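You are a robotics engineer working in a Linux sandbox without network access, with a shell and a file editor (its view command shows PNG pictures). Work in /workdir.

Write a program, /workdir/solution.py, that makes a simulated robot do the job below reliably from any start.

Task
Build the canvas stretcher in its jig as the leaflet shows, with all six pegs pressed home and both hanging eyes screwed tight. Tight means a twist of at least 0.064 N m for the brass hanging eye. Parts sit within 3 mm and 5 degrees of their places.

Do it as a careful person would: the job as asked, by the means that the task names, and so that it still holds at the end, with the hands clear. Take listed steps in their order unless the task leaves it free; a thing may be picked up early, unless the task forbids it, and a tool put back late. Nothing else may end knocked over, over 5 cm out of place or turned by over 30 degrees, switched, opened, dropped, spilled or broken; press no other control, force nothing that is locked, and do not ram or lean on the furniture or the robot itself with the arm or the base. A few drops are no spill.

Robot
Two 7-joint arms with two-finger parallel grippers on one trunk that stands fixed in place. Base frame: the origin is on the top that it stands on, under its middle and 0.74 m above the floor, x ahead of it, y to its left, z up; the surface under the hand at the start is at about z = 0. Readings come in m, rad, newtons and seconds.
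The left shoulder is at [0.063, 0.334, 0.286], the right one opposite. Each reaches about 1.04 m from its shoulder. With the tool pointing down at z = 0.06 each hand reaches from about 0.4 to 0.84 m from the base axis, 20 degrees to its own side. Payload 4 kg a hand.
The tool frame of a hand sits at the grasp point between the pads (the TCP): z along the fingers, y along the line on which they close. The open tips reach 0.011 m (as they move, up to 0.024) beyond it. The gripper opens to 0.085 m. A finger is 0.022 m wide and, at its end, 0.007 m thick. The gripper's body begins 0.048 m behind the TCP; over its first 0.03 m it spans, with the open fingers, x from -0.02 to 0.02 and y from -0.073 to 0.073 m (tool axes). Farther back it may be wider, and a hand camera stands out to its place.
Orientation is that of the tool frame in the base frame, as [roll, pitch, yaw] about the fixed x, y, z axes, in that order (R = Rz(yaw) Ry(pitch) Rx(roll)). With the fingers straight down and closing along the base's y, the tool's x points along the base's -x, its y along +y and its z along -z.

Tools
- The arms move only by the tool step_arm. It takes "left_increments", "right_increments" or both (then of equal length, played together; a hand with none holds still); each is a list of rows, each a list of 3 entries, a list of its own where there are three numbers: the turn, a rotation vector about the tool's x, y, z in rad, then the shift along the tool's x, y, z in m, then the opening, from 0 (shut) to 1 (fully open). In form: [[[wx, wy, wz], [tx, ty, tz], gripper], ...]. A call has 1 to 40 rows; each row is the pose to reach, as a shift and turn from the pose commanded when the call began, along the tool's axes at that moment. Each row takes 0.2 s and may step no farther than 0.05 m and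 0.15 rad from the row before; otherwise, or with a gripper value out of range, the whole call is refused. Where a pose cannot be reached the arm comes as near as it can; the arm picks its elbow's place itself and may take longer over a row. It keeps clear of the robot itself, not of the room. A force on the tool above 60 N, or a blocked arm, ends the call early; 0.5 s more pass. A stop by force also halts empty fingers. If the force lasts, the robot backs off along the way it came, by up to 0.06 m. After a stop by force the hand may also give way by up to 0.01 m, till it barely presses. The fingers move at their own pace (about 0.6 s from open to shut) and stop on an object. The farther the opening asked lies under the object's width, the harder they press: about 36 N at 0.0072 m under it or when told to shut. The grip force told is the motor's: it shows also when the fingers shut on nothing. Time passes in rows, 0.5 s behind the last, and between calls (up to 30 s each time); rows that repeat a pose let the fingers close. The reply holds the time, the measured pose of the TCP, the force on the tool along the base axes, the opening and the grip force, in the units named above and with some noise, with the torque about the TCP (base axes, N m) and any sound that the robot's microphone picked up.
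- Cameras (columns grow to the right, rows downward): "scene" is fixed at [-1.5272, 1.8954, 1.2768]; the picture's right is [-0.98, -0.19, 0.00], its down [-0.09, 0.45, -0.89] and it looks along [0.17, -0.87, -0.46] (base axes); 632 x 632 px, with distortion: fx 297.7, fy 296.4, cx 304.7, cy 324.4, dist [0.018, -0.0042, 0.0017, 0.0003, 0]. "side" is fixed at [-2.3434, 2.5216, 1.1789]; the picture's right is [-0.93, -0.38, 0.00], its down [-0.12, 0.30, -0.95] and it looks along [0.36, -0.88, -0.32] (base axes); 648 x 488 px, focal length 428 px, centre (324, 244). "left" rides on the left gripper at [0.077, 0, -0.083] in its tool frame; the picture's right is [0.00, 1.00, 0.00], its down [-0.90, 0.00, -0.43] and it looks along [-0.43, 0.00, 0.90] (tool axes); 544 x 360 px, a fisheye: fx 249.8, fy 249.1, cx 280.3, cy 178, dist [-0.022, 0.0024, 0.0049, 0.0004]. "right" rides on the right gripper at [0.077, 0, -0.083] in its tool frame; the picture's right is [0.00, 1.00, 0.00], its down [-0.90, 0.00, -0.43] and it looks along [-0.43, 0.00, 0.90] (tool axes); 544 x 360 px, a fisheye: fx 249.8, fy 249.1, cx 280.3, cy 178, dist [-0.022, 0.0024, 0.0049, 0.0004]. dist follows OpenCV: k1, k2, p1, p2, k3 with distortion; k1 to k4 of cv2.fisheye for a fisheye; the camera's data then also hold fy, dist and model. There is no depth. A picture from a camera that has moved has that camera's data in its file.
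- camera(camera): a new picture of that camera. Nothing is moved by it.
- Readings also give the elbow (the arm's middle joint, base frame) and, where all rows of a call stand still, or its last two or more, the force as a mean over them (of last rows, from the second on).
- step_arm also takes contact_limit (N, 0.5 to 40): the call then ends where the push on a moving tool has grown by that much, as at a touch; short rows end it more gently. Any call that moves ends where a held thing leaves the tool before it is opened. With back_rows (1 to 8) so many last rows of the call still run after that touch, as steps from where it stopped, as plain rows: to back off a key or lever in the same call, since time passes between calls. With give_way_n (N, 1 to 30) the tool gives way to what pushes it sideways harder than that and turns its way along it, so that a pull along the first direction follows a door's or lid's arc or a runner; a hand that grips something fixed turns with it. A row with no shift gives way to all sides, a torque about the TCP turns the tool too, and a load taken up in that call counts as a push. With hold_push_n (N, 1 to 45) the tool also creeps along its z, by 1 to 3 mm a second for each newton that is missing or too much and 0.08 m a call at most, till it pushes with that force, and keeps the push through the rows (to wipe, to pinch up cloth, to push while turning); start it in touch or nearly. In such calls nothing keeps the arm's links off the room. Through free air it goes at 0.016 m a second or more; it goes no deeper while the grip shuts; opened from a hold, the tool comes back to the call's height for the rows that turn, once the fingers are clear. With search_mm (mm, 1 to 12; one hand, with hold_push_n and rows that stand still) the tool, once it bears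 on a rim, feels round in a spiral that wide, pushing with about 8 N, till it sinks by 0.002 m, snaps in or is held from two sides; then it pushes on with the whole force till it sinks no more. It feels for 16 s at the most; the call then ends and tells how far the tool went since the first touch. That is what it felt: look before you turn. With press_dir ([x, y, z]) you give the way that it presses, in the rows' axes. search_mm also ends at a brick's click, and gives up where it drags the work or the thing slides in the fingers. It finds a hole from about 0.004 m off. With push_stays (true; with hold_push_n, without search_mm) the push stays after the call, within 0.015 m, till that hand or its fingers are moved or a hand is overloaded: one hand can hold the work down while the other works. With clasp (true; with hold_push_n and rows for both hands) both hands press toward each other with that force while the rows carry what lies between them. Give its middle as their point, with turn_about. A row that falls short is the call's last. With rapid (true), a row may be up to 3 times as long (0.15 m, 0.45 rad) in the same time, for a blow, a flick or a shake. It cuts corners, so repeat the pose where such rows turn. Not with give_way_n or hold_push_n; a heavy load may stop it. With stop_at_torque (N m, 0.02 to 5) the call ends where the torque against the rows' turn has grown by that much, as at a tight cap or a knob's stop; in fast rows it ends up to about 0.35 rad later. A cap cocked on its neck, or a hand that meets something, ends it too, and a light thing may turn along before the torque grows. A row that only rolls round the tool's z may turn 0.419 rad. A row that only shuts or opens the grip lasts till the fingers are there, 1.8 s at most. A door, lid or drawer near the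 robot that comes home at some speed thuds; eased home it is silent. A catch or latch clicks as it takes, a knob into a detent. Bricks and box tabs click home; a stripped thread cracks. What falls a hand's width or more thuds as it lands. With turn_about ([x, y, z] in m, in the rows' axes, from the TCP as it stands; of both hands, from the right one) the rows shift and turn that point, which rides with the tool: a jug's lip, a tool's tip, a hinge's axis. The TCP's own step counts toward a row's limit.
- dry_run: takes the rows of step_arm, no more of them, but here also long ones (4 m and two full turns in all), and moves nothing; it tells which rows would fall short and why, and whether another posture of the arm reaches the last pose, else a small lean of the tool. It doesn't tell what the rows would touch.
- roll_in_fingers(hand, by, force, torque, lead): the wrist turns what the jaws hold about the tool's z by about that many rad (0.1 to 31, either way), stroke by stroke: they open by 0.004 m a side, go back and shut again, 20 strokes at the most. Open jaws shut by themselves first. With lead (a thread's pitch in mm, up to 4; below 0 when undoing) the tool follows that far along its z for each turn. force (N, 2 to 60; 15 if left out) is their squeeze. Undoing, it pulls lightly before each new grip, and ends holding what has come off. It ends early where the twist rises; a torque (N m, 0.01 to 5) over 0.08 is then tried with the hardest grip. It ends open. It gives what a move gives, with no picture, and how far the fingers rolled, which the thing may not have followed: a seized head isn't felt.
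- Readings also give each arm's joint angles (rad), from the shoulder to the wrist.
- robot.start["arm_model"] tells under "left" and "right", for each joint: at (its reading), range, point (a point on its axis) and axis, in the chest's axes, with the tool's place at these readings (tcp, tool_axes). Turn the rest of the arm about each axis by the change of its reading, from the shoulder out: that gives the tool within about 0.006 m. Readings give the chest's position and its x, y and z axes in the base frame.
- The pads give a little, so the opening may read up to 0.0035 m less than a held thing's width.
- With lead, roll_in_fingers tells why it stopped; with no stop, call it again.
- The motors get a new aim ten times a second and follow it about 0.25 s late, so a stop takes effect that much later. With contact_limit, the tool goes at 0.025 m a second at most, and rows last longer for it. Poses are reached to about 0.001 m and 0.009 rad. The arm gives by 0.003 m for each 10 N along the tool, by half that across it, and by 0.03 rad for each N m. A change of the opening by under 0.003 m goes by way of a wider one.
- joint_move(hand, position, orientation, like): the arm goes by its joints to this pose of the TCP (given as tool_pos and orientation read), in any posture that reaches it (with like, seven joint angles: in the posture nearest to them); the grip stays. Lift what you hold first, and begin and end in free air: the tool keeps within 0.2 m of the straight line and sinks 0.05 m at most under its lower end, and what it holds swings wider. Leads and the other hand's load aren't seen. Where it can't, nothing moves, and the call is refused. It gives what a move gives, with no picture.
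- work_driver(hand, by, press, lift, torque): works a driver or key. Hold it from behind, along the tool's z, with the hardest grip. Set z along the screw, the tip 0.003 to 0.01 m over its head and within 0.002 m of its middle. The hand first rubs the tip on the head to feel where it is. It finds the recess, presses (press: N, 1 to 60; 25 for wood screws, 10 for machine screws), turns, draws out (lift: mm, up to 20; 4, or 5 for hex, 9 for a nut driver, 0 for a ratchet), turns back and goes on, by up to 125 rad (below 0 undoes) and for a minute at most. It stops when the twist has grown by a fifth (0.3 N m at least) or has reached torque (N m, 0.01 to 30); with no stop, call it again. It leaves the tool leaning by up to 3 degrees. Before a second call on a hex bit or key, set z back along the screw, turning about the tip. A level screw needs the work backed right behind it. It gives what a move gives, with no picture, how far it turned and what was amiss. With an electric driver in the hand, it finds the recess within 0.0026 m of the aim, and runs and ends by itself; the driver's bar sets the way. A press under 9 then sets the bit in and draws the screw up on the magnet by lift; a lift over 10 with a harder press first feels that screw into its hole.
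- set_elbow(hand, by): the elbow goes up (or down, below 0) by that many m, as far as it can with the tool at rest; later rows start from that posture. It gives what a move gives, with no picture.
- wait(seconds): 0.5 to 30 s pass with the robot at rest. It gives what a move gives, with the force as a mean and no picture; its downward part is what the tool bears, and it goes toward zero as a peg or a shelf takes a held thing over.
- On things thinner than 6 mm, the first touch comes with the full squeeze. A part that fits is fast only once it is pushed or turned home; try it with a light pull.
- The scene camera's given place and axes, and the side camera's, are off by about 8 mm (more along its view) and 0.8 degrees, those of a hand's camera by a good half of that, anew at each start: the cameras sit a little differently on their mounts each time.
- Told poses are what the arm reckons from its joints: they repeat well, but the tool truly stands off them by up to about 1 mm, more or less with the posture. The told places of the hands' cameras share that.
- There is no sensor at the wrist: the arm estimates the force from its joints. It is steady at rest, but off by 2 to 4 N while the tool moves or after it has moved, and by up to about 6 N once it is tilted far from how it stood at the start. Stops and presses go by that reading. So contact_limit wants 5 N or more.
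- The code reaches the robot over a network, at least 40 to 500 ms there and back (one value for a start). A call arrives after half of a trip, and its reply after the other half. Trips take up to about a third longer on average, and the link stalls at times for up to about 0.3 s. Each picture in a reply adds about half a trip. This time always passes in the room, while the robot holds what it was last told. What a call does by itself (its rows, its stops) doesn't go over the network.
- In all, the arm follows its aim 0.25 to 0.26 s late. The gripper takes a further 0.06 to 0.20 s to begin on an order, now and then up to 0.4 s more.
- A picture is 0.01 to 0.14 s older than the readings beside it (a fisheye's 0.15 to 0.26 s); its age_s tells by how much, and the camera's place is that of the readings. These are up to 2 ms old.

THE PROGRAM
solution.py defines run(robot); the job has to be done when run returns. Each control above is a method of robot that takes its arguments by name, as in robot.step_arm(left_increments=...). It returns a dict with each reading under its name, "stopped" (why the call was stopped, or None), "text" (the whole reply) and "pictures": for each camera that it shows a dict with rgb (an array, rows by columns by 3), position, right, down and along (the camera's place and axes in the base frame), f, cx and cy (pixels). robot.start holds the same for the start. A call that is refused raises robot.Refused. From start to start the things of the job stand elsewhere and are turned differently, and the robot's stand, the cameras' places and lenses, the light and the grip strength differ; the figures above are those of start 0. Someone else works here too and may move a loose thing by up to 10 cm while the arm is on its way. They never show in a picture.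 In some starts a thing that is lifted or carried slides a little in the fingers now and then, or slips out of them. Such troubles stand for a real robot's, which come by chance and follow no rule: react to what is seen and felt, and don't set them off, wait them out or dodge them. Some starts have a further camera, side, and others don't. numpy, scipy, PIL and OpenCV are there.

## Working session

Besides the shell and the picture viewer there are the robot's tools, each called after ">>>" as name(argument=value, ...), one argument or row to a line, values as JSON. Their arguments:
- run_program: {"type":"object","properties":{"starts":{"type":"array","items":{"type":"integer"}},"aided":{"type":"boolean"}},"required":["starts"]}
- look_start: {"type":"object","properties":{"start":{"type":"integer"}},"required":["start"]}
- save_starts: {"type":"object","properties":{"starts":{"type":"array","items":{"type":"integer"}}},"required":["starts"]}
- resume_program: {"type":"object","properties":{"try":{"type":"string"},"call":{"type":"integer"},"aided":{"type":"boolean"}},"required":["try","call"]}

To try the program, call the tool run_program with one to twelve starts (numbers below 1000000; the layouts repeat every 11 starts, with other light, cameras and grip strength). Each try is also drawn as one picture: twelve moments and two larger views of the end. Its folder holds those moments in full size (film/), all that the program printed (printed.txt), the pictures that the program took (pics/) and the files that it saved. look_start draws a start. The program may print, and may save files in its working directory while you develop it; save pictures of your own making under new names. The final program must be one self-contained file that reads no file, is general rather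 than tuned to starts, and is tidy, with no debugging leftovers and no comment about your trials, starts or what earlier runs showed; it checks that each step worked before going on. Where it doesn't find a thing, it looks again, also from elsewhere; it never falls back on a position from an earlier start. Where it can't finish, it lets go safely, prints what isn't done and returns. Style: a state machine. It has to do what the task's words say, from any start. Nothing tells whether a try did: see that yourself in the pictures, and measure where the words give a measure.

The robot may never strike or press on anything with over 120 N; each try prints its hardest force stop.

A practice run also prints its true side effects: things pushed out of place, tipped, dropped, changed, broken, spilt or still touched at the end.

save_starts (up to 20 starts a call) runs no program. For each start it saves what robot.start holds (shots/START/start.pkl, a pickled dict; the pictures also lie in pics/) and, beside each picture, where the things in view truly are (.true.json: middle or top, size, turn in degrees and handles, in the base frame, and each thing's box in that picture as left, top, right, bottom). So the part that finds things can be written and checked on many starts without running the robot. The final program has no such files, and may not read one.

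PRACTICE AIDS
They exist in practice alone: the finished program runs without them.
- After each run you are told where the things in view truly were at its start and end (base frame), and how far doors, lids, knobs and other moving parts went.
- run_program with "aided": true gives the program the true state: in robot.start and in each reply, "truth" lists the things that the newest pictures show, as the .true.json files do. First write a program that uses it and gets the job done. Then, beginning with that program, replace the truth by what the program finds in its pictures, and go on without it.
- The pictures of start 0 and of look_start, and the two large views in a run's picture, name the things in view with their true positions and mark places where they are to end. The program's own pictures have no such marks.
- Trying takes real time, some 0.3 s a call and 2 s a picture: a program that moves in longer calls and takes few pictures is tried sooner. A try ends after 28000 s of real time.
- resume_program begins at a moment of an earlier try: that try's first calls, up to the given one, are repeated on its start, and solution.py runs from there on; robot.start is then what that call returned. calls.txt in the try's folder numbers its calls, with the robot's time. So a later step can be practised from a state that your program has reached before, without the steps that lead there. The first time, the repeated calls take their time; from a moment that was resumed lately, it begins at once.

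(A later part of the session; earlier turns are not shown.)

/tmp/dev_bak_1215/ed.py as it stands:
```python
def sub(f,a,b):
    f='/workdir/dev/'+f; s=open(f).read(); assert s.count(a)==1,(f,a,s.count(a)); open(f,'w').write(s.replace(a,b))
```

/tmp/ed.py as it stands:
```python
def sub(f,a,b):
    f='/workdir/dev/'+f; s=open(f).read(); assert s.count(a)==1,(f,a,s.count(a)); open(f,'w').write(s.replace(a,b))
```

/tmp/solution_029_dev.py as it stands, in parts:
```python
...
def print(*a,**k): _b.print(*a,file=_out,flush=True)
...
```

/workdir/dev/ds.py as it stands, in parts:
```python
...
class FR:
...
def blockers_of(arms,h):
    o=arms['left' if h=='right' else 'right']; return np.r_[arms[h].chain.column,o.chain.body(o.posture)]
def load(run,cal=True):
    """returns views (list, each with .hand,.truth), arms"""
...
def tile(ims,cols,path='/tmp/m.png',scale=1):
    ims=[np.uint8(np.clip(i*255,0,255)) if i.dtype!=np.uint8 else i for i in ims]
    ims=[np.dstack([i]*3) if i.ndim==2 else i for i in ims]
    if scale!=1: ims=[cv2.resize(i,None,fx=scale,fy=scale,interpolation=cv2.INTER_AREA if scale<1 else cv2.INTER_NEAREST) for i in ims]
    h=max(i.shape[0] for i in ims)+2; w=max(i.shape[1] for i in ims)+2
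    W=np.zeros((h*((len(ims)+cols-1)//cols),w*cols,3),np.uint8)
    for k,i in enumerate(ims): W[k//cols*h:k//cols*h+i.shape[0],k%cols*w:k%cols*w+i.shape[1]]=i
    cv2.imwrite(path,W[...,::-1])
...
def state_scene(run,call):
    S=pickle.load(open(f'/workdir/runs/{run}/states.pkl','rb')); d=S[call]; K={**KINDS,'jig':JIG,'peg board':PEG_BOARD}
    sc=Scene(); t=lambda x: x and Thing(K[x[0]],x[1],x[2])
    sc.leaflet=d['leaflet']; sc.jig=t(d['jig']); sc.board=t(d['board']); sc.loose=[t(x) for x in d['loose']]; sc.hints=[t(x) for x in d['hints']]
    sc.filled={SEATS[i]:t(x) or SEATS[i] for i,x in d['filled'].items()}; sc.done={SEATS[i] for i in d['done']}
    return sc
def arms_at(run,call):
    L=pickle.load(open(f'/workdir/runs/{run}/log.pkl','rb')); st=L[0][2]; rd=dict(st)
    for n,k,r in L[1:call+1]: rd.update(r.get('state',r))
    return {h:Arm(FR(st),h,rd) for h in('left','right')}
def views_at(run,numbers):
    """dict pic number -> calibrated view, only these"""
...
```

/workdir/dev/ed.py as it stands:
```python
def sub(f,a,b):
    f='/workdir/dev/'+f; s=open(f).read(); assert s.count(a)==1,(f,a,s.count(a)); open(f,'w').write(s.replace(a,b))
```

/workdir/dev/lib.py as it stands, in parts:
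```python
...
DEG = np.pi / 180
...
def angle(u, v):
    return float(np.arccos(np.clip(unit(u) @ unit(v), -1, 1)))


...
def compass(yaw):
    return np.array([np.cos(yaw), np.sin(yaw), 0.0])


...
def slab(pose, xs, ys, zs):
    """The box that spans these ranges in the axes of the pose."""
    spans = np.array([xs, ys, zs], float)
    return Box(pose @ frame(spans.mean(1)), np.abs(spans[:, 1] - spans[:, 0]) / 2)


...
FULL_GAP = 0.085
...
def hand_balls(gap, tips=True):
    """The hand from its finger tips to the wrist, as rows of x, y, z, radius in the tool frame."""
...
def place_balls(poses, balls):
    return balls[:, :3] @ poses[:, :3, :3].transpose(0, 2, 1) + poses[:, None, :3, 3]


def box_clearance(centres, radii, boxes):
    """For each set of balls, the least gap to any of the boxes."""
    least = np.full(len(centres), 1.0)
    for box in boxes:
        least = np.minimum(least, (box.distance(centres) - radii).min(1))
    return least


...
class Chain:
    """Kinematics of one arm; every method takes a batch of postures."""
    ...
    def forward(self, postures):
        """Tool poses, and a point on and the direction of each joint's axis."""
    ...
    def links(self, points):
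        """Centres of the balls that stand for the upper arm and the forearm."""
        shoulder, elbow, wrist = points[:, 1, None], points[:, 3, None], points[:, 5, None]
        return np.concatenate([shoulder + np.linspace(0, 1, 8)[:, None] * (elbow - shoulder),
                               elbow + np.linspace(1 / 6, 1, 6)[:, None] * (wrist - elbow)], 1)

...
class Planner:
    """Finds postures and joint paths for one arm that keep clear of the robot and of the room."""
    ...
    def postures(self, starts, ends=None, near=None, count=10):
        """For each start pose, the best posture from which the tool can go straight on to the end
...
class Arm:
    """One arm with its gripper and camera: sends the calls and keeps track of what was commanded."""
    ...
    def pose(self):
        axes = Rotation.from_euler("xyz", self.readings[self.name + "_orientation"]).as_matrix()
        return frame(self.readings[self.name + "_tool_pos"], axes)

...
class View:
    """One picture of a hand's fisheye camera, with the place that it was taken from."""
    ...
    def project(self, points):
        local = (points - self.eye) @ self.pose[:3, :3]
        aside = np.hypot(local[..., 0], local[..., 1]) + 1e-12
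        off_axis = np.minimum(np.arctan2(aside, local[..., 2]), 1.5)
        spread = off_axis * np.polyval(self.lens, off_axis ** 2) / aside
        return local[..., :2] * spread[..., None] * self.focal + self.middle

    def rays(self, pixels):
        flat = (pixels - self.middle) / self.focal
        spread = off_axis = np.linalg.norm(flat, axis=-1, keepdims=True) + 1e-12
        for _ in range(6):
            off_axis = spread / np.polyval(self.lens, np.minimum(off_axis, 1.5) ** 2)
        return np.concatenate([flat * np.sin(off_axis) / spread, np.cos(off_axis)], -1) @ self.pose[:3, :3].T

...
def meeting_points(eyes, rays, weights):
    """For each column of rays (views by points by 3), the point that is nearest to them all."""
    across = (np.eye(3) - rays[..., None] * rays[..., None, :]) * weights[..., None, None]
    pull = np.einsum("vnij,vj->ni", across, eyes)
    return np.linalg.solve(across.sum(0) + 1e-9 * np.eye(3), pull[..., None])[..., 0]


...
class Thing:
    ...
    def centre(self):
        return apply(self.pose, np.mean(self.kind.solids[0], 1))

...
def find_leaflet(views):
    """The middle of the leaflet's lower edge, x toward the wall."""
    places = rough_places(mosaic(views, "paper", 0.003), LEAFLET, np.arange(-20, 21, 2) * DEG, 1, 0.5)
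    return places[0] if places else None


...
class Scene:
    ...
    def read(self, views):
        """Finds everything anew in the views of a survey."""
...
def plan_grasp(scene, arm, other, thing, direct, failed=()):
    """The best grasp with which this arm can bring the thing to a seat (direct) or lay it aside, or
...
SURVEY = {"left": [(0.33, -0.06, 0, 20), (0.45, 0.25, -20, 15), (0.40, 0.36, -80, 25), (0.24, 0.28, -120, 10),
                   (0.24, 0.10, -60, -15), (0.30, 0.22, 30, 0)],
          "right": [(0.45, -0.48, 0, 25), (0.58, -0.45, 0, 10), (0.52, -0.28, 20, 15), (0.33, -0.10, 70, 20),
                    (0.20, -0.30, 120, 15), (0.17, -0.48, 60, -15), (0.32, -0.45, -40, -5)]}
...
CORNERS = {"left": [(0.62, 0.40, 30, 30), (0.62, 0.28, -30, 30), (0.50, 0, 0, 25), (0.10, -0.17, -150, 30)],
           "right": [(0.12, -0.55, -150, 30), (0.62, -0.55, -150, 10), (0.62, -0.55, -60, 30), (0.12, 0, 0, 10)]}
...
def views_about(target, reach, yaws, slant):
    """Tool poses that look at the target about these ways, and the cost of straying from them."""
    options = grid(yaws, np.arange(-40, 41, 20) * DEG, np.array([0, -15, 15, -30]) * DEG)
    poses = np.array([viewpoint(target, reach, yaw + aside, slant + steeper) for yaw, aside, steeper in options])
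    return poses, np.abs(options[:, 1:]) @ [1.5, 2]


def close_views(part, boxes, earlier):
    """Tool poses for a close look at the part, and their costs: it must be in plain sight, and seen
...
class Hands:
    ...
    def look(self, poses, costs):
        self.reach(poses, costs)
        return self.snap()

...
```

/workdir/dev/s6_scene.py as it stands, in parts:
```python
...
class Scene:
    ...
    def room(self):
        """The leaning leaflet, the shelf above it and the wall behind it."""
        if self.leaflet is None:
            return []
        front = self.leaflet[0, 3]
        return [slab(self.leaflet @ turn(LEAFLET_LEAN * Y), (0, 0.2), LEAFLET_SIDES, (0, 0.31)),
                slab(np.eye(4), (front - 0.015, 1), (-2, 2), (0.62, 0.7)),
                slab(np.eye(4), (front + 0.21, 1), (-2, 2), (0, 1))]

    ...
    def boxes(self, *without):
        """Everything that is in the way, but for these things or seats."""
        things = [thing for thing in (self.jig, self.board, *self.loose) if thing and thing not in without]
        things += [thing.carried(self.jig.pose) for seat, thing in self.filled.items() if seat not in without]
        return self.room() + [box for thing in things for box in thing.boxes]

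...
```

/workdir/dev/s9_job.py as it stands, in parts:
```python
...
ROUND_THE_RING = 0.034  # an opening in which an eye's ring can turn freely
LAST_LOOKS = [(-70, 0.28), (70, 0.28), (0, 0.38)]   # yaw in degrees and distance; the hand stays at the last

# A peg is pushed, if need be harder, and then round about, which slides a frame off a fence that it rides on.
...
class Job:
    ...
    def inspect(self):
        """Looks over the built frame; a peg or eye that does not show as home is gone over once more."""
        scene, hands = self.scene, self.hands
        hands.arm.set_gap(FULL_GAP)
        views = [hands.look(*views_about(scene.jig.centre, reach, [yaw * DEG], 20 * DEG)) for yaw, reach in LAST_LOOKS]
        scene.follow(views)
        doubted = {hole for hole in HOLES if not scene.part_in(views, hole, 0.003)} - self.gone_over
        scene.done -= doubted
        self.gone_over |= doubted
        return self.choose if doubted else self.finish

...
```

```bash
cd /workdir && dev/py - <<'E'
from ed import sub
sub('s6_scene.py','''slab(np.eye(4), (front - 0.015, 1), (-2, 2), (0.62, 0.7)),''','''slab(np.eye(4), (front - 0.055, 1), (-2, 2), (0.63, 1)),''')
E
cat > /tmp/sh6.py <<'E'
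from ds import *
import re
for run in sorted(os.path.basename(d) for d in glob.glob('/workdir/runs/02[89]_*')):
    L=pickle.load(open(f'/workdir/runs/{run}/log.pkl','rb')); st=L[0][2]; rd=dict(st)
    S=pickle.load(open(f'/workdir/runs/{run}/states.pkl','rb')); jx=S[min(S)]['jig'][1][0,3]
    arms={h:Arm(FR(st),h,rd) for h in('left','right')}
    V=[View(st['pictures'][h],arms[h],blockers_of(arms,h)) for h in arms]; lf=find_leaflet(V)
    shelf=slab(np.eye(4),(jx+0.148,1),(-2,2),(0.645,0.665)); wall=slab(np.eye(4),(jx+0.40,1),(-2,2),(0,1))
    out=[]; wl=[]; keep=[]
    for i,(n,k,r) in enumerate(L[1:],1):
        before={h:arms[h].posture for h in arms}; rd.update(r.get('state',r))
        for h,a in arms.items():
            if np.abs(a.posture-before[h]).max()>0.02:
                way=np.linspace(before[h],a.posture,20); poses,pts,_=a.chain.forward(way); hb=hand_balls(a.gap)
                C=np.concatenate([a.chain.links(pts),place_balls(poses,hb)],1); R=np.r_[Chain.LINK_RADII,hb[:,3]]
                c=box_clearance(C,R,[shelf]); out.append((round(c.min()*1e3),round(c[0]*1e3),i,h[0]))
                wl.append((round(box_clearance(C,R,[wall]).min()*1e3),i))
    print(run,'leaflet at start',None if lf is None else round(lf[0,3]-S[min(S)]['leaflet'][0,3],3),'first',out[0],sorted(out)[:3],'wall',min(wl),flush=True)
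    del L
E
dev/py /tmp/sh6.py
```

```text
028_start64 leaflet at start -0.003 first (81, 81, 2, 'l') [(33, 33, 22, 'r'), (33, 104, 130, 'l'), (52, 129, 25, 'r')] wall (6, 275)
028_start65 leaflet at start 0.003 first (33, 33, 2, 'l') [(32, 43, 22, 'r'), (33, 33, 2, 'l'), (33, 39, 481, 'r')] wall (0, 474)
028_start66 leaflet at start 0.0 first (28, 28, 2, 'l') [(6, 6, 22, 'r'), (28, 28, 2, 'l'), (36, 38, 210, 'r')] wall (5, 206)
028_start67 leaflet at start 0.003 first (78, 78, 2, 'l') [(33, 103, 95, 'l'), (42, 45, 22, 'r'), (50, 129, 25, 'r')] wall (43, 25)
028_start68 leaflet at start 0.003 first (77, 77, 2, 'l') [(35, 95, 105, 'l'), (71, 84, 207, 'r'), (73, 74, 210, 'r')] wall (110, 446)
028_start69 leaflet at start 0.0 first (85, 85, 2, 'l') [(43, 95, 157, 'l'), (53, 60, 671, 'r'), (55, 55, 594, 'r')] wall (53, 668)
028_start70 leaflet at start 0.0 first (81, 81, 2, 'l') [(20, 20, 22, 'r'), (47, 47, 402, 'r'), (47, 128, 401, 'r')] wall (36, 402)
028_start71 leaflet at start -0.006 first (27, 27, 2, 'l') [(27, 27, 2, 'l'), (36, 85, 97, 'l'), (39, 40, 28, 'r')] wall (62, 501)
028_start72 leaflet at start 0.003 first (79, 79, 2, 'l') [(12, 12, 22, 'r'), (35, 95, 92, 'l'), (51, 127, 25, 'r')] wall (43, 25)
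028_start73 leaflet at start -0.006 first (96, 96, 2, 'l') [(42, 95, 101, 'l'), (53, 129, 25, 'r'), (54, 68, 28, 'r')] wall (6, 255)
028_start74 leaflet at start 0.003 first (49, 49, 2, 'l') [(14, 18, 22, 'r'), (29, 106, 97, 'l'), (39, 40, 28, 'r')] wall (64, 307)
028_start75 leaflet at start -0.003 first (93, 93, 2, 'l') [(33, 103, 96, 'l'), (43, 43, 22, 'r'), (51, 129, 25, 'r')] wall (31, 253)
029_start76 leaflet at start 0.0 first (37, 37, 2, 'l') [(35, 84, 98, 'l'), (36, 39, 481, 'r'), (37, 37, 2, 'l')] wall (1, 474)
029_start77 leaflet at start -0.003 first (33, 33, 2, 'l') [(33, 33, 2, 'l'), (39, 40, 28, 'r'), (40, 95, 25, 'r')] wall (93, 525)
029_start78 leaflet at start -0.003 first (125, 125, 2, 'l') [(26, 26, 22, 'r'), (44, 55, 359, 'r'), (52, 129, 25, 'r')] wall (42, 25)
029_start79 leaflet at start -0.006 first (80, 80, 2, 'l') [(35, 95, 104, 'l'), (42, 42, 22, 'r'), (50, 129, 25, 'r')] wall (43, 25)
029_start80 leaflet at start 0.0 first (79, 79, 2, 'l') [(43, 95, 103, 'l'), (71, 77, 22, 'r'), (71, 85, 298, 'r')] wall (53, 341)
029_start81 leaflet at start -0.003 first (84, 84, 2, 'l') [(52, 129, 25, 'r'), (54, 54, 466, 'r'), (54, 68, 28, 'r')] wall (26, 508)
029_start82 leaflet at start -0.003 first (31, 31, 2, 'l') [(31, 31, 2, 'l'), (36, 49, 22, 'r'), (36, 85, 92, 'l')] wall (17, 661)
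029_start83 leaflet at start 0.0 first (78, 78, 2, 'l') [(9, 9, 22, 'r'), (34, 95, 101, 'l'), (50, 128, 25, 'r')] wall (41, 28)
029_start84 leaflet at start 0.003 first (83, 83, 2, 'l') [(33, 33, 22, 'r'), (42, 94, 99, 'l'), (52, 126, 25, 'r')] wall (42, 173)Traceback (most recent call last):
  File "/tmp/sh6.py", line 5, in <module>
    S=pickle.load(open(f'/workdir/runs/{run}/states.pkl','rb')); jx=S[min(S)]['jig'][1][0,3]
                                                                    ~~~~~~~~~~~~~~~~^^^
TypeError: 'NoneType' object is not subscriptable
```

```bash
cd /workdir && cat > /tmp/sh7.py <<'E'
from ds import *
V=views_at('030_start8',range(0,23)); ims=[]
for i in (7,13,16):
    v=V[i]; s=2; im=cv2.resize(v.rgb,None,fx=s,fy=s,interpolation=cv2.INTER_CUBIC)
    for x,col in ((0.703,(0,255,255)),(0.723,(255,0,255))):
        P=np.array([(x,y,0) for y in np.arange(-1,0.6,0.025)])
        for p,u in zip(P,v.project(P)):
            if angle(p-v.eye,v.pose[:3,2])<1.1: cv2.circle(im,np.int32((u+.5)*s),2,col,-1)
    if i==7: ims.append(im)
for i in (19,22):
    ims.append(cv2.resize(V[i].rgb,None,fx=2,fy=2,interpolation=cv2.INTER_CUBIC))
ims.append(cv2.resize(V[21].rgb,None,fx=2,fy=2,interpolation=cv2.INTER_CUBIC))
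tile(ims,2,scale=0.9)
E
dev/py /tmp/sh7.py
```

```text
(no output)
```

View /tmp/m.png

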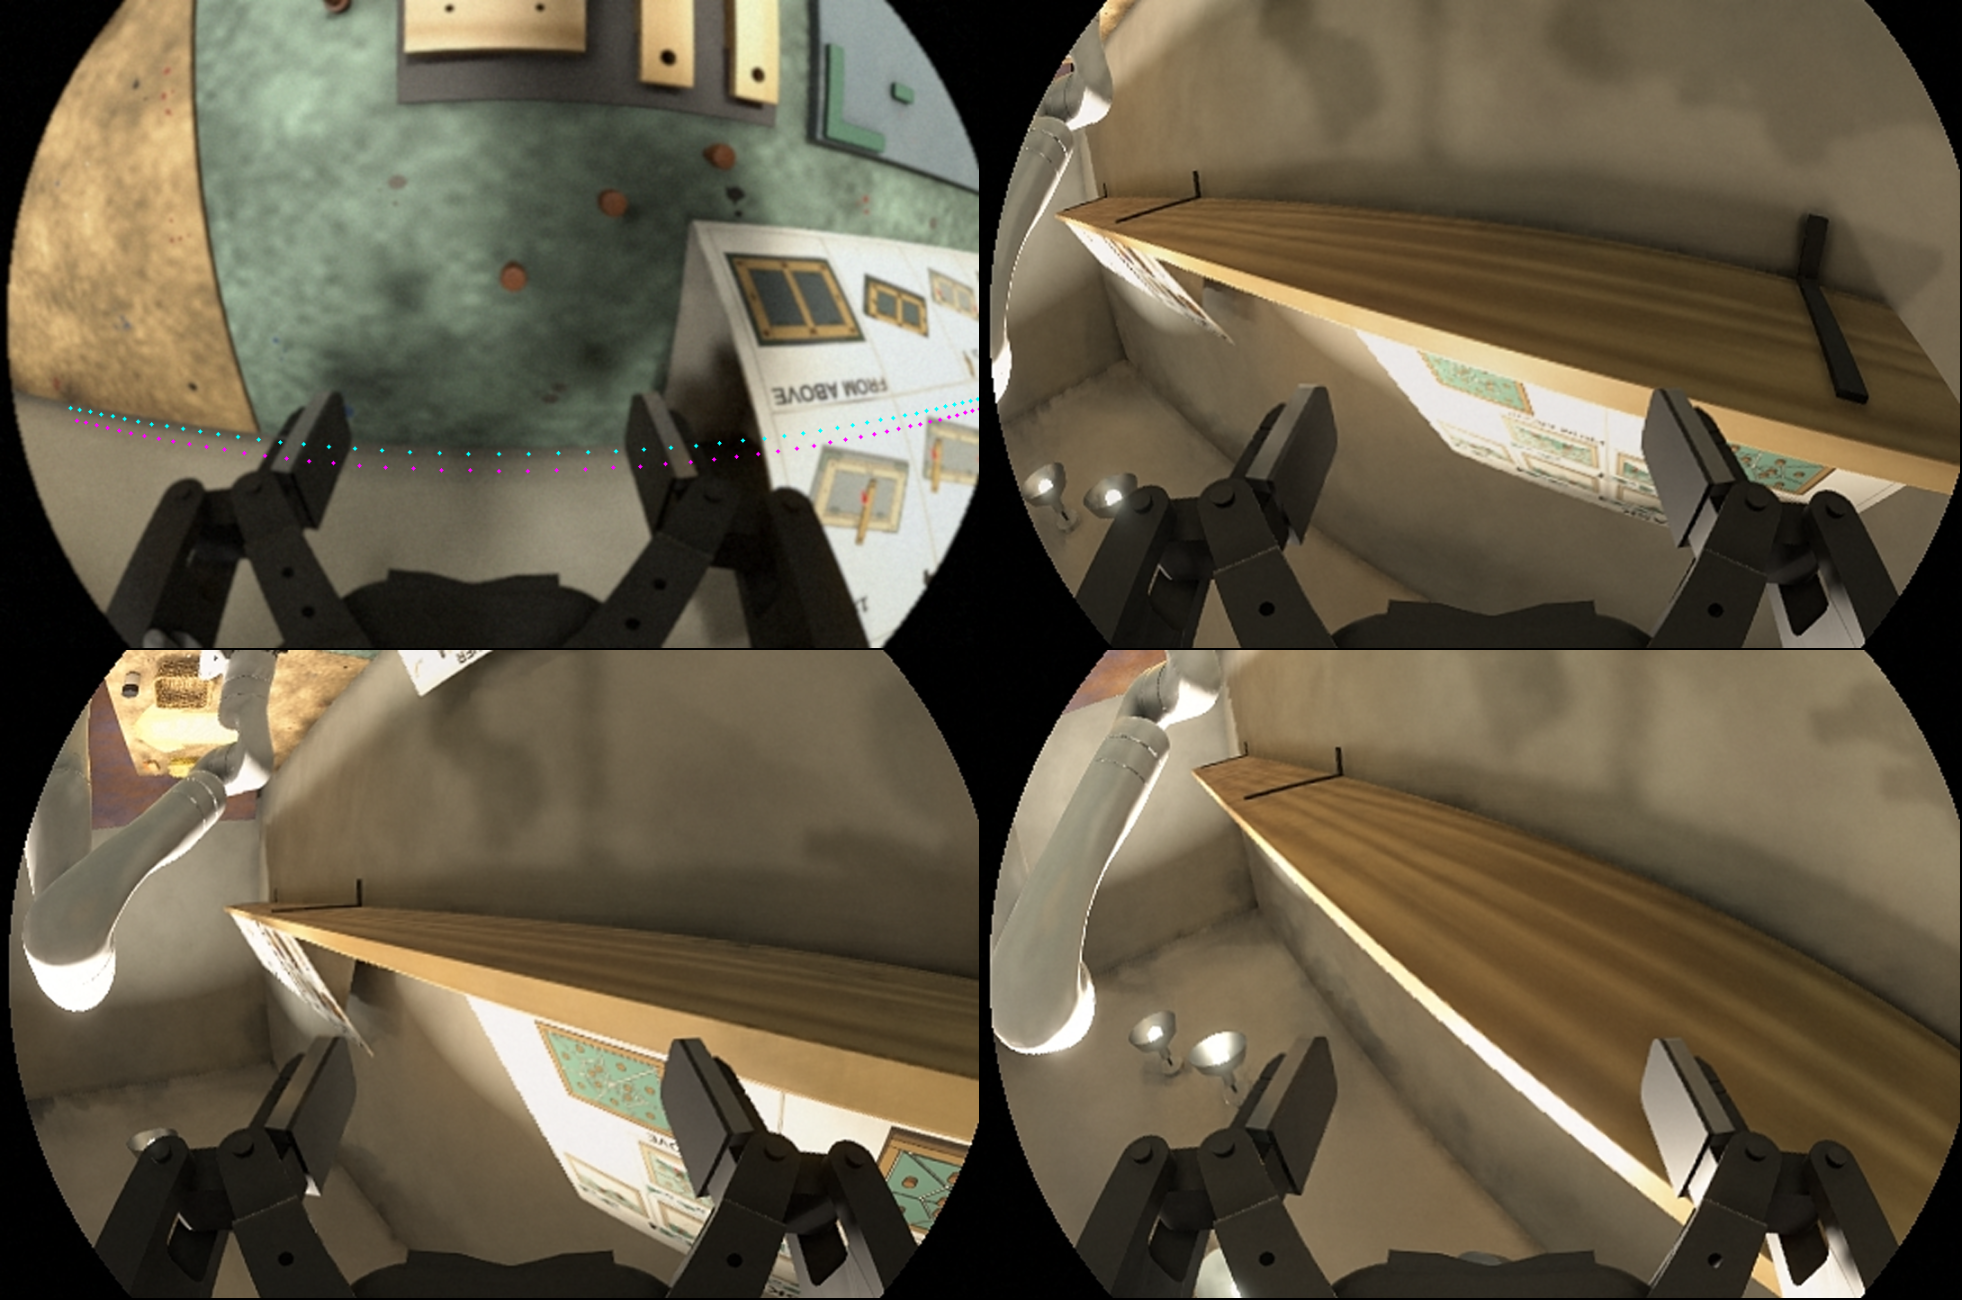

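```bash
cd /workdir && cat > /tmp/sh8.py <<'E'
from ds import *
V=views_at('030_start8',(15,17,18,19,21,22))
def px(x,y): return np.array([x%981,y%650])/1.8-0.25
for i,u in ((19,(1500,226)),(19,(1700,262)),(21,(1700,872)),(22,(700,935)),(17,(1800,305))):
    v=V[i]; r=v.rays(px(*u)); print(i,(v.eye+r*(0.645-v.eye[2])/r[2]).round(3))
obs=((19,(1197,196)),(22,(359,905)),(21,(1340,774)),(18,(947,950)),(15,(816,428)),(17,(1707,280)))
eyes=np.array([V[i].eye for i,_ in obs]); rays=np.array([[V[i].rays(px(*u))] for i,u in obs])
p=meeting_points(eyes,rays,np.ones((len(obs),1)))[0]; print('bracket corner',p.round(3),[(V[i].project(p)-px(*u)).round(1) for i,u in obs])
E
dev/py /tmp/sh8.py
```

```text
19 [0.702 0.1   0.645]
19 [0.698 0.322 0.645]
21 [0.781 0.066 0.645]
22 [0.769 0.106 0.645]
17 [ 0.729 -0.35   0.645]
bracket corner [ 0.697 -0.672  0.634] [array([ 0.6, -0. ]), array([ 1.1, -0.1]), array([ 0.1, -0.1]), array([-2. , -0.2]), array([ 0.4, -0.3]), array([-0.3, -0.2])]
```

```bash
cd /workdir && dev/py - <<'E'
from ed import sub
sub('s6_scene.py','''slab(np.eye(4), (front + 0.21, 1), (-2, 2), (0, 1))]''','''slab(np.eye(4), (front + 0.2, 1), (-2, 2), (0, 1))]''')
sub('s9_job.py','''LAST_LOOKS = [(-70, 0.28), (70, 0.28), (0, 0.38)]   # yaw in degrees and distance; the hand stays at the last
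''','''LAST_LOOKS = [(-70, 0.28), (70, 0.28), (0, 0.38)]   # yaw in degrees and distance; the hand stays at the last
''')
sub('s9_job.py','''        views = [hands.look(*views_about(scene.jig.centre, reach, [yaw * DEG], 20 * DEG)) for yaw, reach in LAST_LOOKS]
''','''        views = [hands.look(*views_about(scene.jig.centre + 0.06 * compass(yaw * DEG), reach, [yaw * DEG], 20 * DEG))
                 for yaw, reach in LAST_LOOKS]
''')
E
cat > /tmp/g2.py <<'E'
from ds import *
import sys
for s in map(int,sys.argv[1:]):
    run=f'029_start{s}'
    S=pickle.load(open(f'/workdir/runs/{run}/states.pkl','rb')); calls=[c for c in sorted(S) if len(S[c]['done'])>=5]; call=calls[0]
    sc=state_scene(run,call); arms=arms_at(run,call); out=[]
    r,l=arms['right'],arms['left']
    for t in sc.loose:
        if t.centre[0]<sc.jig.centre[0]+0.12: continue
        g=plan_grasp(sc,r,l,t,True) or plan_grasp(sc,r,l,t,False)
        pl=Planner(r,l,sc.boxes(),0.03); poses,costs=close_views(t,sc.boxes(t),[]); e=pl.postures(poses,count=6)[1]+costs
        out.append('%s%s %s views %d'%(t.kind.name,t.centre.round(2)[:2],g and '%.1f%s'%(g.cost,'' if g.seat else ' aside'),(e<4).sum()))
    for h,o in ((r,l),):
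        pl=Planner(h,o,sc.boxes(),FULL_GAP)
        n=[np.isfinite(pl.postures(views_about(np.array([x,y,0]),0.3,[yaw*DEG],sl*DEG)[0],count=6)[1]).sum() for x,y,yaw,sl in SURVEY['right']+CORNERS['right']]
        m=[np.isfinite(pl.postures(views_about(sc.jig.centre+0.06*compass(yaw*DEG),reach,[yaw*DEG],20*DEG)[0],count=6)[1]).sum() for yaw,reach in LAST_LOOKS]
    print(s,out,np.array(n),np.array(m),flush=True)
E
(dev/py /tmp/g2.py 76 77 78 79 80 81 > /tmp/g2a.txt 2>&1 &) ; sleep 3; dev/py /tmp/g2.py 82 83 84 85 86; sleep 8; cat /tmp/g2a.txt
```

```text
82 ['peg[ 0.46 -0.49] 5.6 views 49', 'peg[ 0.44 -0.42] 1.7 views 49'] [17  5 11 20 12 13 15 19 13  9 15] [19 20 11]
83 ['peg[ 0.52 -0.3 ] 2.0 views 39', 'peg[ 0.52 -0.34] 1.9 views 43', 'eye[ 0.52 -0.14] 5.2 aside views 16'] [20 10 11  0 12 11 16 19 17 17  2] [1 1 2]
84 ['peg[ 0.65 -0.33] 2.2 views 17'] [20 10 11  0 13 11 16 19 17 17  2] [1 1 2]
85 ['peg[ 0.49 -0.38] 2.5 views 42', 'peg[ 0.54 -0.44] 2.6 views 42', 'peg[ 0.46 -0.31] 2.6 views 42'] [17  5  9  1 10  8 15 19 13  9  0] [1 1 1]
86 ['peg[ 0.57 -0.35] 1.9 views 42', 'peg[ 0.64 -0.38] 2.0 views 32'] [20 10 11  0 13 11 16 19 17 17  1] [1 1 2]
76 ['peg[ 0.54 -0.41] 1.3 views 46', 'peg[ 0.43 -0.39] 2.9 views 48'] [17  5 11  5 11 12 16 19 15 12  1] [9 1 4]
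77 ['peg[ 0.48 -0.48] 6.7 views 44', 'peg[ 0.48 -0.54] 2.5 views 46', 'peg[ 0.54 -0.31] 3.2 views 26', 'peg[ 0.44 -0.48] 2.8 views 44', 'eye[ 0.48 -0.4 ] 4.0 aside views 43'] [17  5  9  2  9  8 15 19 12  8  0] [1 1 1]
78 ['peg[ 0.49 -0.45] 2.1 views 44', 'eye[ 0.48 -0.51] 5.4 aside views 46'] [20 10 11  0 12 11 16 19 17 17  1] [1 1 2]
```

```bash
cd /workdir && cat /tmp/g2a.txt | tail -3; cat dev/tds; dev/tds 029_start82 | cut -c1-220 | head -120
```

```text
77 ['peg[ 0.48 -0.48] 6.7 views 44', 'peg[ 0.48 -0.54] 2.5 views 46', 'peg[ 0.54 -0.31] 3.2 views 26', 'peg[ 0.44 -0.48] 2.8 views 44', 'eye[ 0.48 -0.4 ] 4.0 aside views 43'] [17  5  9  2  9  8 15 19 12  8  0] [1 1 1]
78 ['peg[ 0.49 -0.45] 2.1 views 44', 'eye[ 0.48 -0.51] 5.4 aside views 46'] [20 10 11  0 12 11 16 19 17 17  1] [1 1 2]
79 ['peg[ 0.48 -0.39] 2.8 views 49', 'peg[ 0.52 -0.47] 2.7 views 48', 'eye[ 0.48 -0.25] 5.4 aside views 45'] [20 10 14  5 11 12 16 19 17 17  3] [10  0  4]
#!/bin/bash
# tds RUN... : touch-downs per lay_bar / insert, troubles
for r in "$@"; do echo -n "$r "; awk '/^== /{p=0} /^== lay_bar/{p=1;printf " B%s:",$NF} /^== insert/{p=1;printf " I%s:",$NF} /^== set_down/{printf " SD"} /^== survey/{printf " SV"} /^== right_eye/{printf " R"} /^!!/{printf " !!"} p&&/touch_down/{printf "%.0f,",$3} END{print ""}' runs/$r/out.txt; done
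029_start82  SV B0:1, B1:1, B2: !! SD B2:10,10,1, B3:8,10,1, B4:8,8,7,0, I5:2,-6, I6:-0,-7, I7:-0,-7, I8:-0,-5,-7, !! SV I9:-3,-6, I10:1,-8, R I11:-2,-8, !! !! SV SD R I12:-2,-8,
```

```bash
cd /workdir && for s in 76 77 78 79 80 81 83 84 85 86 87; do dev/tds 029_start$s; done; grep -a -B22 -A12 "TROUBLE the right arm cannot get there" runs/029_start82/out.txt | cut -c1-200; grep -a -B14 -A6 "TROUBLE the brace did not come up" runs/029_start85/out.txt | cut -c1-200
```

```text
029_start76  SV B0:3,0, B1:6,1, B2:1, B3:1, B4:-0, !! SV I5:-2,-10, I6:-1,-7, I7:0,-8, I8:-1,-7, I9:-2,-1,-7, !! SV !! !! SV I10:0,-7, SD R I11:-1,-8, R I12:-2,-8,
029_start77  SV B0:5,5,1, B1:6,6,1, B2:-0, B3:6,6,-0, B4:-0, I5:-0,-8, I6:-0,-8, I7:-0,-8, I8:0,-8, I9:-0,-9, I10:0,-9, R I11:-2,-8, SD R I12:-2,-8,
029_start78  SV B0:6,2, B1:4,4,1, B2:0, B3: !! SV B3:9,6,0, B4:-0, I5:-1,-6, I6:-1,-6, !! SV I7:1,-7, I8:-0,-8, SD I9:0,-9, I10:0,-8, SD R I11:-3,-8, R I12:-0,-8,
029_start79  SV B0:6,2,1, B1:6,1, B2:0, B3:0, B4:-0, I5:0,-7, I6:-0,-6, I7:0,-8, I8:-0,-8, I9:-0,-8, I10:-2,-6, I11:0,-8, SD R I12:-1,-8,
029_start80  SV B0:5,0, B1:5,1, B2:0, B3:0, B4:0, I5:-0,-9, I6:-0,-6, I7:-2,-8, !! SV I8:0,-7, I9:-0,-8, I10:-1,-8, R I11:-1,-8, SD R I12:-2,-8,
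029_start81  SV B0:6,1, B1:0, B2:0, B3:0, B4:8,9,0, I5:-2,-7, SD I6:-1,-6, I7:-0,-7, !! SV I8:-1,-7, I9:-0,-9, !! SV I10:-0,-8, R I11:-2,-8, !! SD R I12:-2,-9,
029_start83  SV B0:5,0, B1:5,-0, B2:-0, B3:0, B4:7,8,6,-0, I5:-0,-7, I6:-1,-7, I7:0,-8, I8:-0,-7, SD I9:-1,-7, I10:-0,-6, R I11:-3,-8, R I12:-2,-8,
029_start84  SV B0:5,-0, B1:7,-0, B2:0, B3:0, B4:-0, I5:-0,-7, I6:0,-6, I7:0,-8, I8:-0,-7, I9:-0,-8, I10:-0,-8, R I11:-0,-8, R I12:-2,-8,
029_start85  SV !! SV B0:0, B1:1, B2:0, B3:0, !! SV B4:3,3,3,-0, I5:-1,-7, I6:-1,-8, I7:-0,-8, I8:0,-7, I9:2,-8, SD I10:-1,-7, SD R I11:-3,-8, R I12:-4,-8,
029_start86  SV B0:6,1, B1:5,4,1, B2:-0, B3:7,8,-0, B4:8,9,1, I5:-0,-6, I6:-0,-6,-6, I7:-3,0,0,-8, I8:-1,-6, I9:-0,-6, SD I10:-0,-5,-7, SD R I11:-4,-8, R I12:-2,-8,
029_start87  SV B0:0, B1:6,6,6,6,5,6,6,6,1, B2:0, B3:8,8,-0, B4:-0, !! SV I5:-1,-8, SD I6:0,-7, I7:-0,-8, I9:-0,-8, I8:-0,-8, !! SV I10:-0,-8, R I11:-3,-8, SD R I12:-2,-8,
  #92 joint_move l  t 166.8 [0.3091, 0.3666, 0.245] F [0.9, -0.7, -0.2] M [0.1, 0.05, -0.15] gap 0.0432 0.2
  #93 joint_move l  t 168.9 [0.2494, 0.55, 0.1997] F [-0.1, -0.8, 0.8] M [0.06, -0.1, 0.02] gap 0.0432 0.1
    grasp cost 2.2 lean 0 gap 52 width 32 pad 27.0,-5.0 seat 2
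== pick t 168.9 call 93 right seat 2
  #94 step_arm r  t 170.2 [0.25, -0.6201, 0.1997] F [-0.8, 1.7, 0.7] M [-0.2, -0.16, 0.07] gap 0.0518 0.1
  #95 joint_move r  t 174.1 [0.3297, -0.2875, 0.0841] F [-1.4, -0.8, 0.7] M [0.17, -0.35, 0.02] gap 0.0518 0.0
  #97 camera r pic 19
    seen_again
    fit short bar q0.99 [ 303.3 -287.2   15.4] yaw0.1 tilt0.4 moved [0.5 0.1 0.1]
  #98 step_arm r  t 176.1 [0.3297, -0.287, 0.0642] F [-3.1, 1.3, 0.3] M [-0.22, -0.51, 0.11] gap 0.0525 0.0
  #99 step_arm r {'contact_limit': 6} t 179.3 [0.3302, -0.2871, 0.0395] F [-0.7, 1.7, 0.6] M [-0.22, -0.12, 0.05] gap 0.0518 0.0
    touch_down ends 0.2 above, off [-0.1  0.2]
  #100 step_arm r  t 180.2 [0.3304, -0.2872, 0.0396] F [-0.8, 1.6, 0.1] M [-0.21, -0.11, 0.04] gap 0.0518 0.1
  #101 step_arm r {'contact_limit': 6} t 181.4 [0.3299, -0.2873, 0.0331] F [-1.3, 0.8, 0.0] M [-0.09, -0.2, 0.14] gap 0.0518 0.0
    touch_down ends -1.2 above, off [-0.4  0. ]
  #102 step_arm r  t 183.0 [0.3301, -0.2873, 0.0331] F [-1.1, 0.4, -0.3] M [-0.05, -0.17, 0.11] gap 0.032 35.1
  #103 step_arm r  t 184.2 [0.3297, -0.2877, 0.0832] F [-0.5, 1.6, -1.9] M [-0.2, -0.01, -0.11] gap 0.032 34.5
== lay_bar t 184.2 call 103 right seat 2
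  #104 joint_move REFUSED it found no way there; nothing moved {'hand': 'right', 'position': [0.26958942009067977, -0.15346007763735542, 0.13352416113985444], 'like': [1.5568930959197682, 0.3236093019
  #105 joint_move REFUSED it found no way there; nothing moved {'hand': 'right', 'position': [0.24287620917827912, -0.11889492922989045, 0.14110147098685447], 'like': [1.6048574336446186, 0.2658826944
  #106 joint_move REFUSED it found no way there; nothing moved {'hand': 'right', 'position': [0.2710991294758248, -0.13429849298338303, 0.1367707199736734], 'like': [1.417532764472348, 0.2837319740283
lay_bar: the right arm cannot get there
!! TROUBLE the right arm cannot get there
== recover t 184.2 call 106 right seat 2
  #107 step_arm r  t 185.8 [0.3302, -0.2874, 0.1098] F [0.6, 1.0, -2.6] M [-0.21, 0.05, -0.08] gap 0.032 34.9
== set_down t 185.8 call 107 right seat 2
  #108 joint_move r  t 187.0 [0.3304, -0.2874, 0.0831] F [-0.5, 1.9, 0.6] M [-0.23, -0.12, 0.05] gap 0.032 34.6
  #109 step_arm r {'contact_limit': 6} t 193.2 [0.33, -0.2879, 0.0331] F [-0.5, 0.9, 2.0] M [-0.17, -0.04, 0.14] gap 0.032 34.2
     >> stopped in row 27 (right hand): the force on the tool changed by as much as was asked; the commanded pose now lies on the row's line, as far along as the tool got
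    touch_down ends 0.0 above, off [-0.1 -0.6]
  #110 step_arm r  t 194.3 [0.33, -0.2879, 0.0331] F [-0.9, 0.4, 1.6] M [-0.05, -0.1, 0.13] gap 0.0432 0.0
  #111 step_arm r  t 195.5 [0.3295, -0.2869, 0.0832] F [0.6, 0.6, -2.6] M [-0.19, 0.04, -0.1] gap 0.0432 0.0
== plan t 195.5 call 111 right seat None
    grasp cost 3.7 lean 0 gap 52 width 32 pad -27.0,-5.0 seat 2
== pick t 195.5 call 111 right seat 2
     >> stops so far: 1
  #161 step_arm l {'contact_limit': 6} t 325.9 [0.3331, 0.1688, 0.0395] F [0.9, -0.2, 0.1] M [0.11, 0.08, 0.16] gap 0.0444 0.1
     >> stops so far: 1
    touch_down ends 0.3 above, off [-0.2  0.2]
  #162 step_arm l  t 327.0 [0.3332, 0.1688, 0.0395] F [0.7, -0.2, -0.2] M [0.12, 0.05, 0.17] gap 0.0444 0.1
     >> stops so far: 1
  #163 step_arm l {'contact_limit': 6} t 328.3 [0.3337, 0.1682, 0.0327] F [0.8, -0.2, 0.9] M [0.13, 0.05, 0.23] gap 0.0444 0.0
     >> stops so far: 1
    touch_down ends -1.5 above, off [ 0.4 -0.4]
  #164 step_arm l  t 329.6 [0.3338, 0.1682, 0.0329] F [0.8, -0.1, 0.5] M [0.16, 0.07, 0.21] gap 0.024 39.6
     >> stops so far: 1
  #165 step_arm l  t 330.8 [0.3333, 0.1696, 0.0842] F [0.8, 0.2, 0.2] M [-0.07, 0.02, 0.11] gap 0.0 31.3
     >> stops so far: 1
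pick: the brace did not come up
!! TROUBLE the brace did not come up
== recover t 330.8 call 165 left seat 4
  #166 step_arm l  t 331.8 [0.333, 0.1697, 0.0838] F [0.7, 0.1, 0.7] M [0.11, 0.26, -0.03] gap 0.0 32.6
     >> stops so far: 1
     >> stopped in row 2 (left hand): the held thing left the tool; the commanded pose is now the measured one
== survey t 331.8 call 166 left seat 4
  #167 step_arm l  t 333.4 [0.3329, 0.1697, 0.0837] F [1.1, 0.1, 0.8] M [0.09, 0.3, -0.02] gap 0.0852 0.1
```

```bash
cd /workdir && cat > /tmp/t1.py <<'E'
from ds import *
import re
for run in sorted(os.path.basename(d) for d in glob.glob('/workdir/runs/02[89]_*')):
    S=pickle.load(open(f'/workdir/runs/{run}/states.pkl','rb')); d=S[max(S)]
    txt=open(f'/workdir/runs/{run}/out.txt',errors='ignore').read().split('\n'); M=[]
    for i,l in enumerate(txt):
        if 'twist at the wrist rose' in l:
            j=max(k for k in range(i) if 'roll_in_fingers' in txt[k] and txt[k].startswith('  #'))
            M.append(re.search(r"'torque': ([\d.]+)",txt[j])[1]+':'+re.search(r'M \[(.*?)\]',txt[j])[1].split(',')[2])
    print(run,np.round(np.array(d['turned'][-2:])/2/np.pi,2),M,sum('== inspect' in l for l in txt))
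E
dev/py /tmp/t1.py; grep -a -A9 "== inspect" runs/029_start79/out.txt | cut -c1-150; grep -a -B3 -A6 "twist at the wrist rose" runs/029_start79/out.txt | cut -c1-250 | head -30
```

```text
028_start64 [3.08 3.08] ['0.08: 0.16', '0.12: 0.07', '0.08: 0.06', '0.12: 0.02'] 0
028_start65 [3.   3.08] ['0.12: -0.11', '0.12: -0.11'] 0
028_start66 [3.17 3.24] ['0.08: 0.09', '0.12: 0.09', '0.08: 0.06', '0.12: -0.05'] 0
028_start67 [3.01 3.01] ['0.12: -0.12', '0.12: -0.04'] 0
028_start68 [3.08 3.08] ['0.08: 0.01', '0.12: 0.14', '0.08: 0.01', '0.12: 0.07'] 0
028_start69 [3.08 3.  ] ['0.12: 0.0', '0.12: -0.15'] 0
028_start70 [3.01 3.  ] ['0.12: 0.14', '0.12: 0.02'] 0
028_start71 [3.01 3.  ] ['0.12: 0.12', '0.12: 0.19'] 0
028_start72 [3.   3.08] ['0.12: 0.06', '0.12: 0.03'] 0
028_start73 [3.01 3.08] ['0.12: 0.04', '0.12: -0.01'] 0
028_start74 [3.   3.01] ['0.12: -0.16', '0.12: -0.31'] 0
028_start75 [3.09 3.  ] ['0.12: -0.19', '0.12: 0.04'] 0
029_start76 [3.24 3.  ] ['0.12: 0.29', '0.12: 0.23'] 1
029_start77 [3.01 3.08] ['0.12: 0.02', '0.12: 0.06'] 1
029_start78 [3.08 4.12] ['0.08: -0.15', '0.12: -0.08', '0.12: -0.07'] 2
029_start79 [3.08 3.08] ['0.08: 0.13', '0.12: 0.04', '0.12: 0.15'] 1
029_start80 [3. 3.] ['0.12: 0.0', '0.12: 0.1'] 1
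029_start81 [3. 3.] ['0.12: 0.05', '0.12: -0.01'] 2
029_start82 [3.   3.08] ['0.12: -0.09', '0.12: 0.02'] 1
029_start83 [3. 3.] ['0.12: -0.07', '0.12: -0.14'] 1
029_start84 [3.08 3.  ] ['0.12: 0.04', '0.12: -0.05'] 1
029_start85 [3.01 3.08] ['0.12: -0.1', '0.12: -0.12'] 1
029_start86 [3.08 3.  ] ['0.08: -0.23', '0.12: -0.03', '0.12: -0.14'] 1
029_start87 [3.16 3.  ] ['0.12: -0.04', '0.12: -0.1'] 1
== inspect t 1096.3 call 560 right seat 12
  #561 step_arm r  t 1097.6 [0.3545, -0.1978, 0.1164] F [-0.7, 0.6, 0.2] M [0.08, 0.12, 0.07] gap 0.0851 0.1
  #562 joint_move r  t 1103.3 [0.3435, -0.0353, 0.1819] F [0.6, 0.1, 1.1] M [0.22, 0.18, 0.06] gap 0.0851 0.0
  #564 camera r pic 76
  #565 joint_move r  t 1110.7 [0.3353, -0.0813, 0.1815] F [-1.2, 0.7, 1.6] M [0.04, 0.09, 0.23] gap 0.0851 0.2
  #567 camera r pic 77
  #568 joint_move r  t 1114.9 [0.2916, -0.0602, 0.2758] F [-0.1, -0.6, 0.0] M [0.25, 0.15, -0.17] gap 0.0851 0.1
  #570 camera r pic 78
    follow
    fit jig q0.93 [353.  -60.8  10.3] yaw0.3 tilt0.0 moved [ 0.3 -0.4  1.8]
  #442 roll_in_fingers r {'by': 3.142, 'lead': 1.65, 'torque': 0.08} t 745.1 [0.3529, 0.076, 0.0714] F [-0.6, -0.5, 1.3] M [0.26, 0.2, 0.13] gap 0.0129 0.1
     >> fingers rolled: 0.157
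     >> strokes: 2
     >> stopped: the twist at the wrist rose to the torque asked for
  #443 roll_in_fingers r {'by': 3.142, 'lead': 1.65, 'torque': 0.08} t 754.2 [0.3528, 0.0759, 0.0703] F [-1.6, 0.6, 0.8] M [0.03, -0.22, 0.02] gap 0.0129 0.1
     >> fingers rolled: 3.142
     >> strokes: 2
  #444 step_arm r  t 755.5 [0.3528, 0.0759, 0.0702] F [-1.6, 0.6, 1.0] M [0.02, -0.21, 0.01] gap 0.0339 0.1
  #445 step_arm r  t 761.0 [0.3524, 0.0759, 0.0709] F [-1.6, 0.3, 0.9] M [0.05, -0.03, 0.08] gap 0.0339 0.0
  #446 step_arm r  t 762.0 [0.3522, 0.0759, 0.0708] F [-1.3, 0.1, 0.6] M [0.08, -0.01, 0.04] gap 0.0339 0.1
--
  #467 roll_in_fingers r {'by': 0.5, 'lead': 1.65, 'torque': 0.12, 'force': 30} t 862.8 [0.3523, 0.0756, 0.0665] F [-1.3, 0.4, 1.2] M [0.07, -0.21, 0.04] gap 0.0129 0.0
     >> fingers rolled: 0.192
     >> strokes: 2
     >> stopped: the twist at the wrist rose to the torque asked for
  #468 step_arm r  t 864.0 [0.3523, 0.0757, 0.0665] F [-0.9, 0.8, 1.4] M [0.02, -0.14, 0.03] gap 0.0339 0.0
  #469 step_arm r  t 865.3 [0.352, 0.0756, 0.1168] F [-0.7, 0.6, 1.3] M [-0.04, 0.03, 0.15] gap 0.0339 0.0
== examine t 865.3 call 469 right seat None
  #470 joint_move r  t 867.5 [0.4774, -0.2527, 0.0942] F [-2.1, 1.6, -0.2] M [-0.27, 0.12, 0.05] gap 0.0339 0.1
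  #472 camera r pic 65
  #473 joint_move r  t 874.4 [0.4984, -0.2599, 0.0925] F [-1.5, 0.0, 1.0] M [0.07, -0.11, -0.15] gap 0.0339 0.2
--
  #558 roll_in_fingers r {'by': 0.5, 'lead': 1.65, 'torque': 0.12, 'force': 30} t 1093.7 [0.3546, -0.1973, 0.0666] F [-0.7, 0.7, 2.0] M [0.01, 0.01, 0.15] gap 0.0129 0.1
     >> fingers rolled: 0.035
     >> strokes: 2
     >> stopped: the twist at the wrist rose to the torque asked for
  #559 step_arm r  t 1095.0 [0.3546, -0.1973, 0.0666] F [-0.8, 0.8, 1.8] M [0.0, 0.03, 0.16] gap 0.0339 0.0
  #560 step_arm r  t 1096.3 [0.3544, -0.1978, 0.1168] F [-1.1, 0.4, -0.2] M [0.09, 0.02, 0.05] gap 0.0339 0.1
== inspect t 1096.3 call 560 right seat 12
  #561 step_arm r  t 1097.6 [0.3545, -0.1978, 0.1164] F [-0.7, 0.6, 0.2] M [0.08, 0.12, 0.07] gap 0.0851 0.1
```

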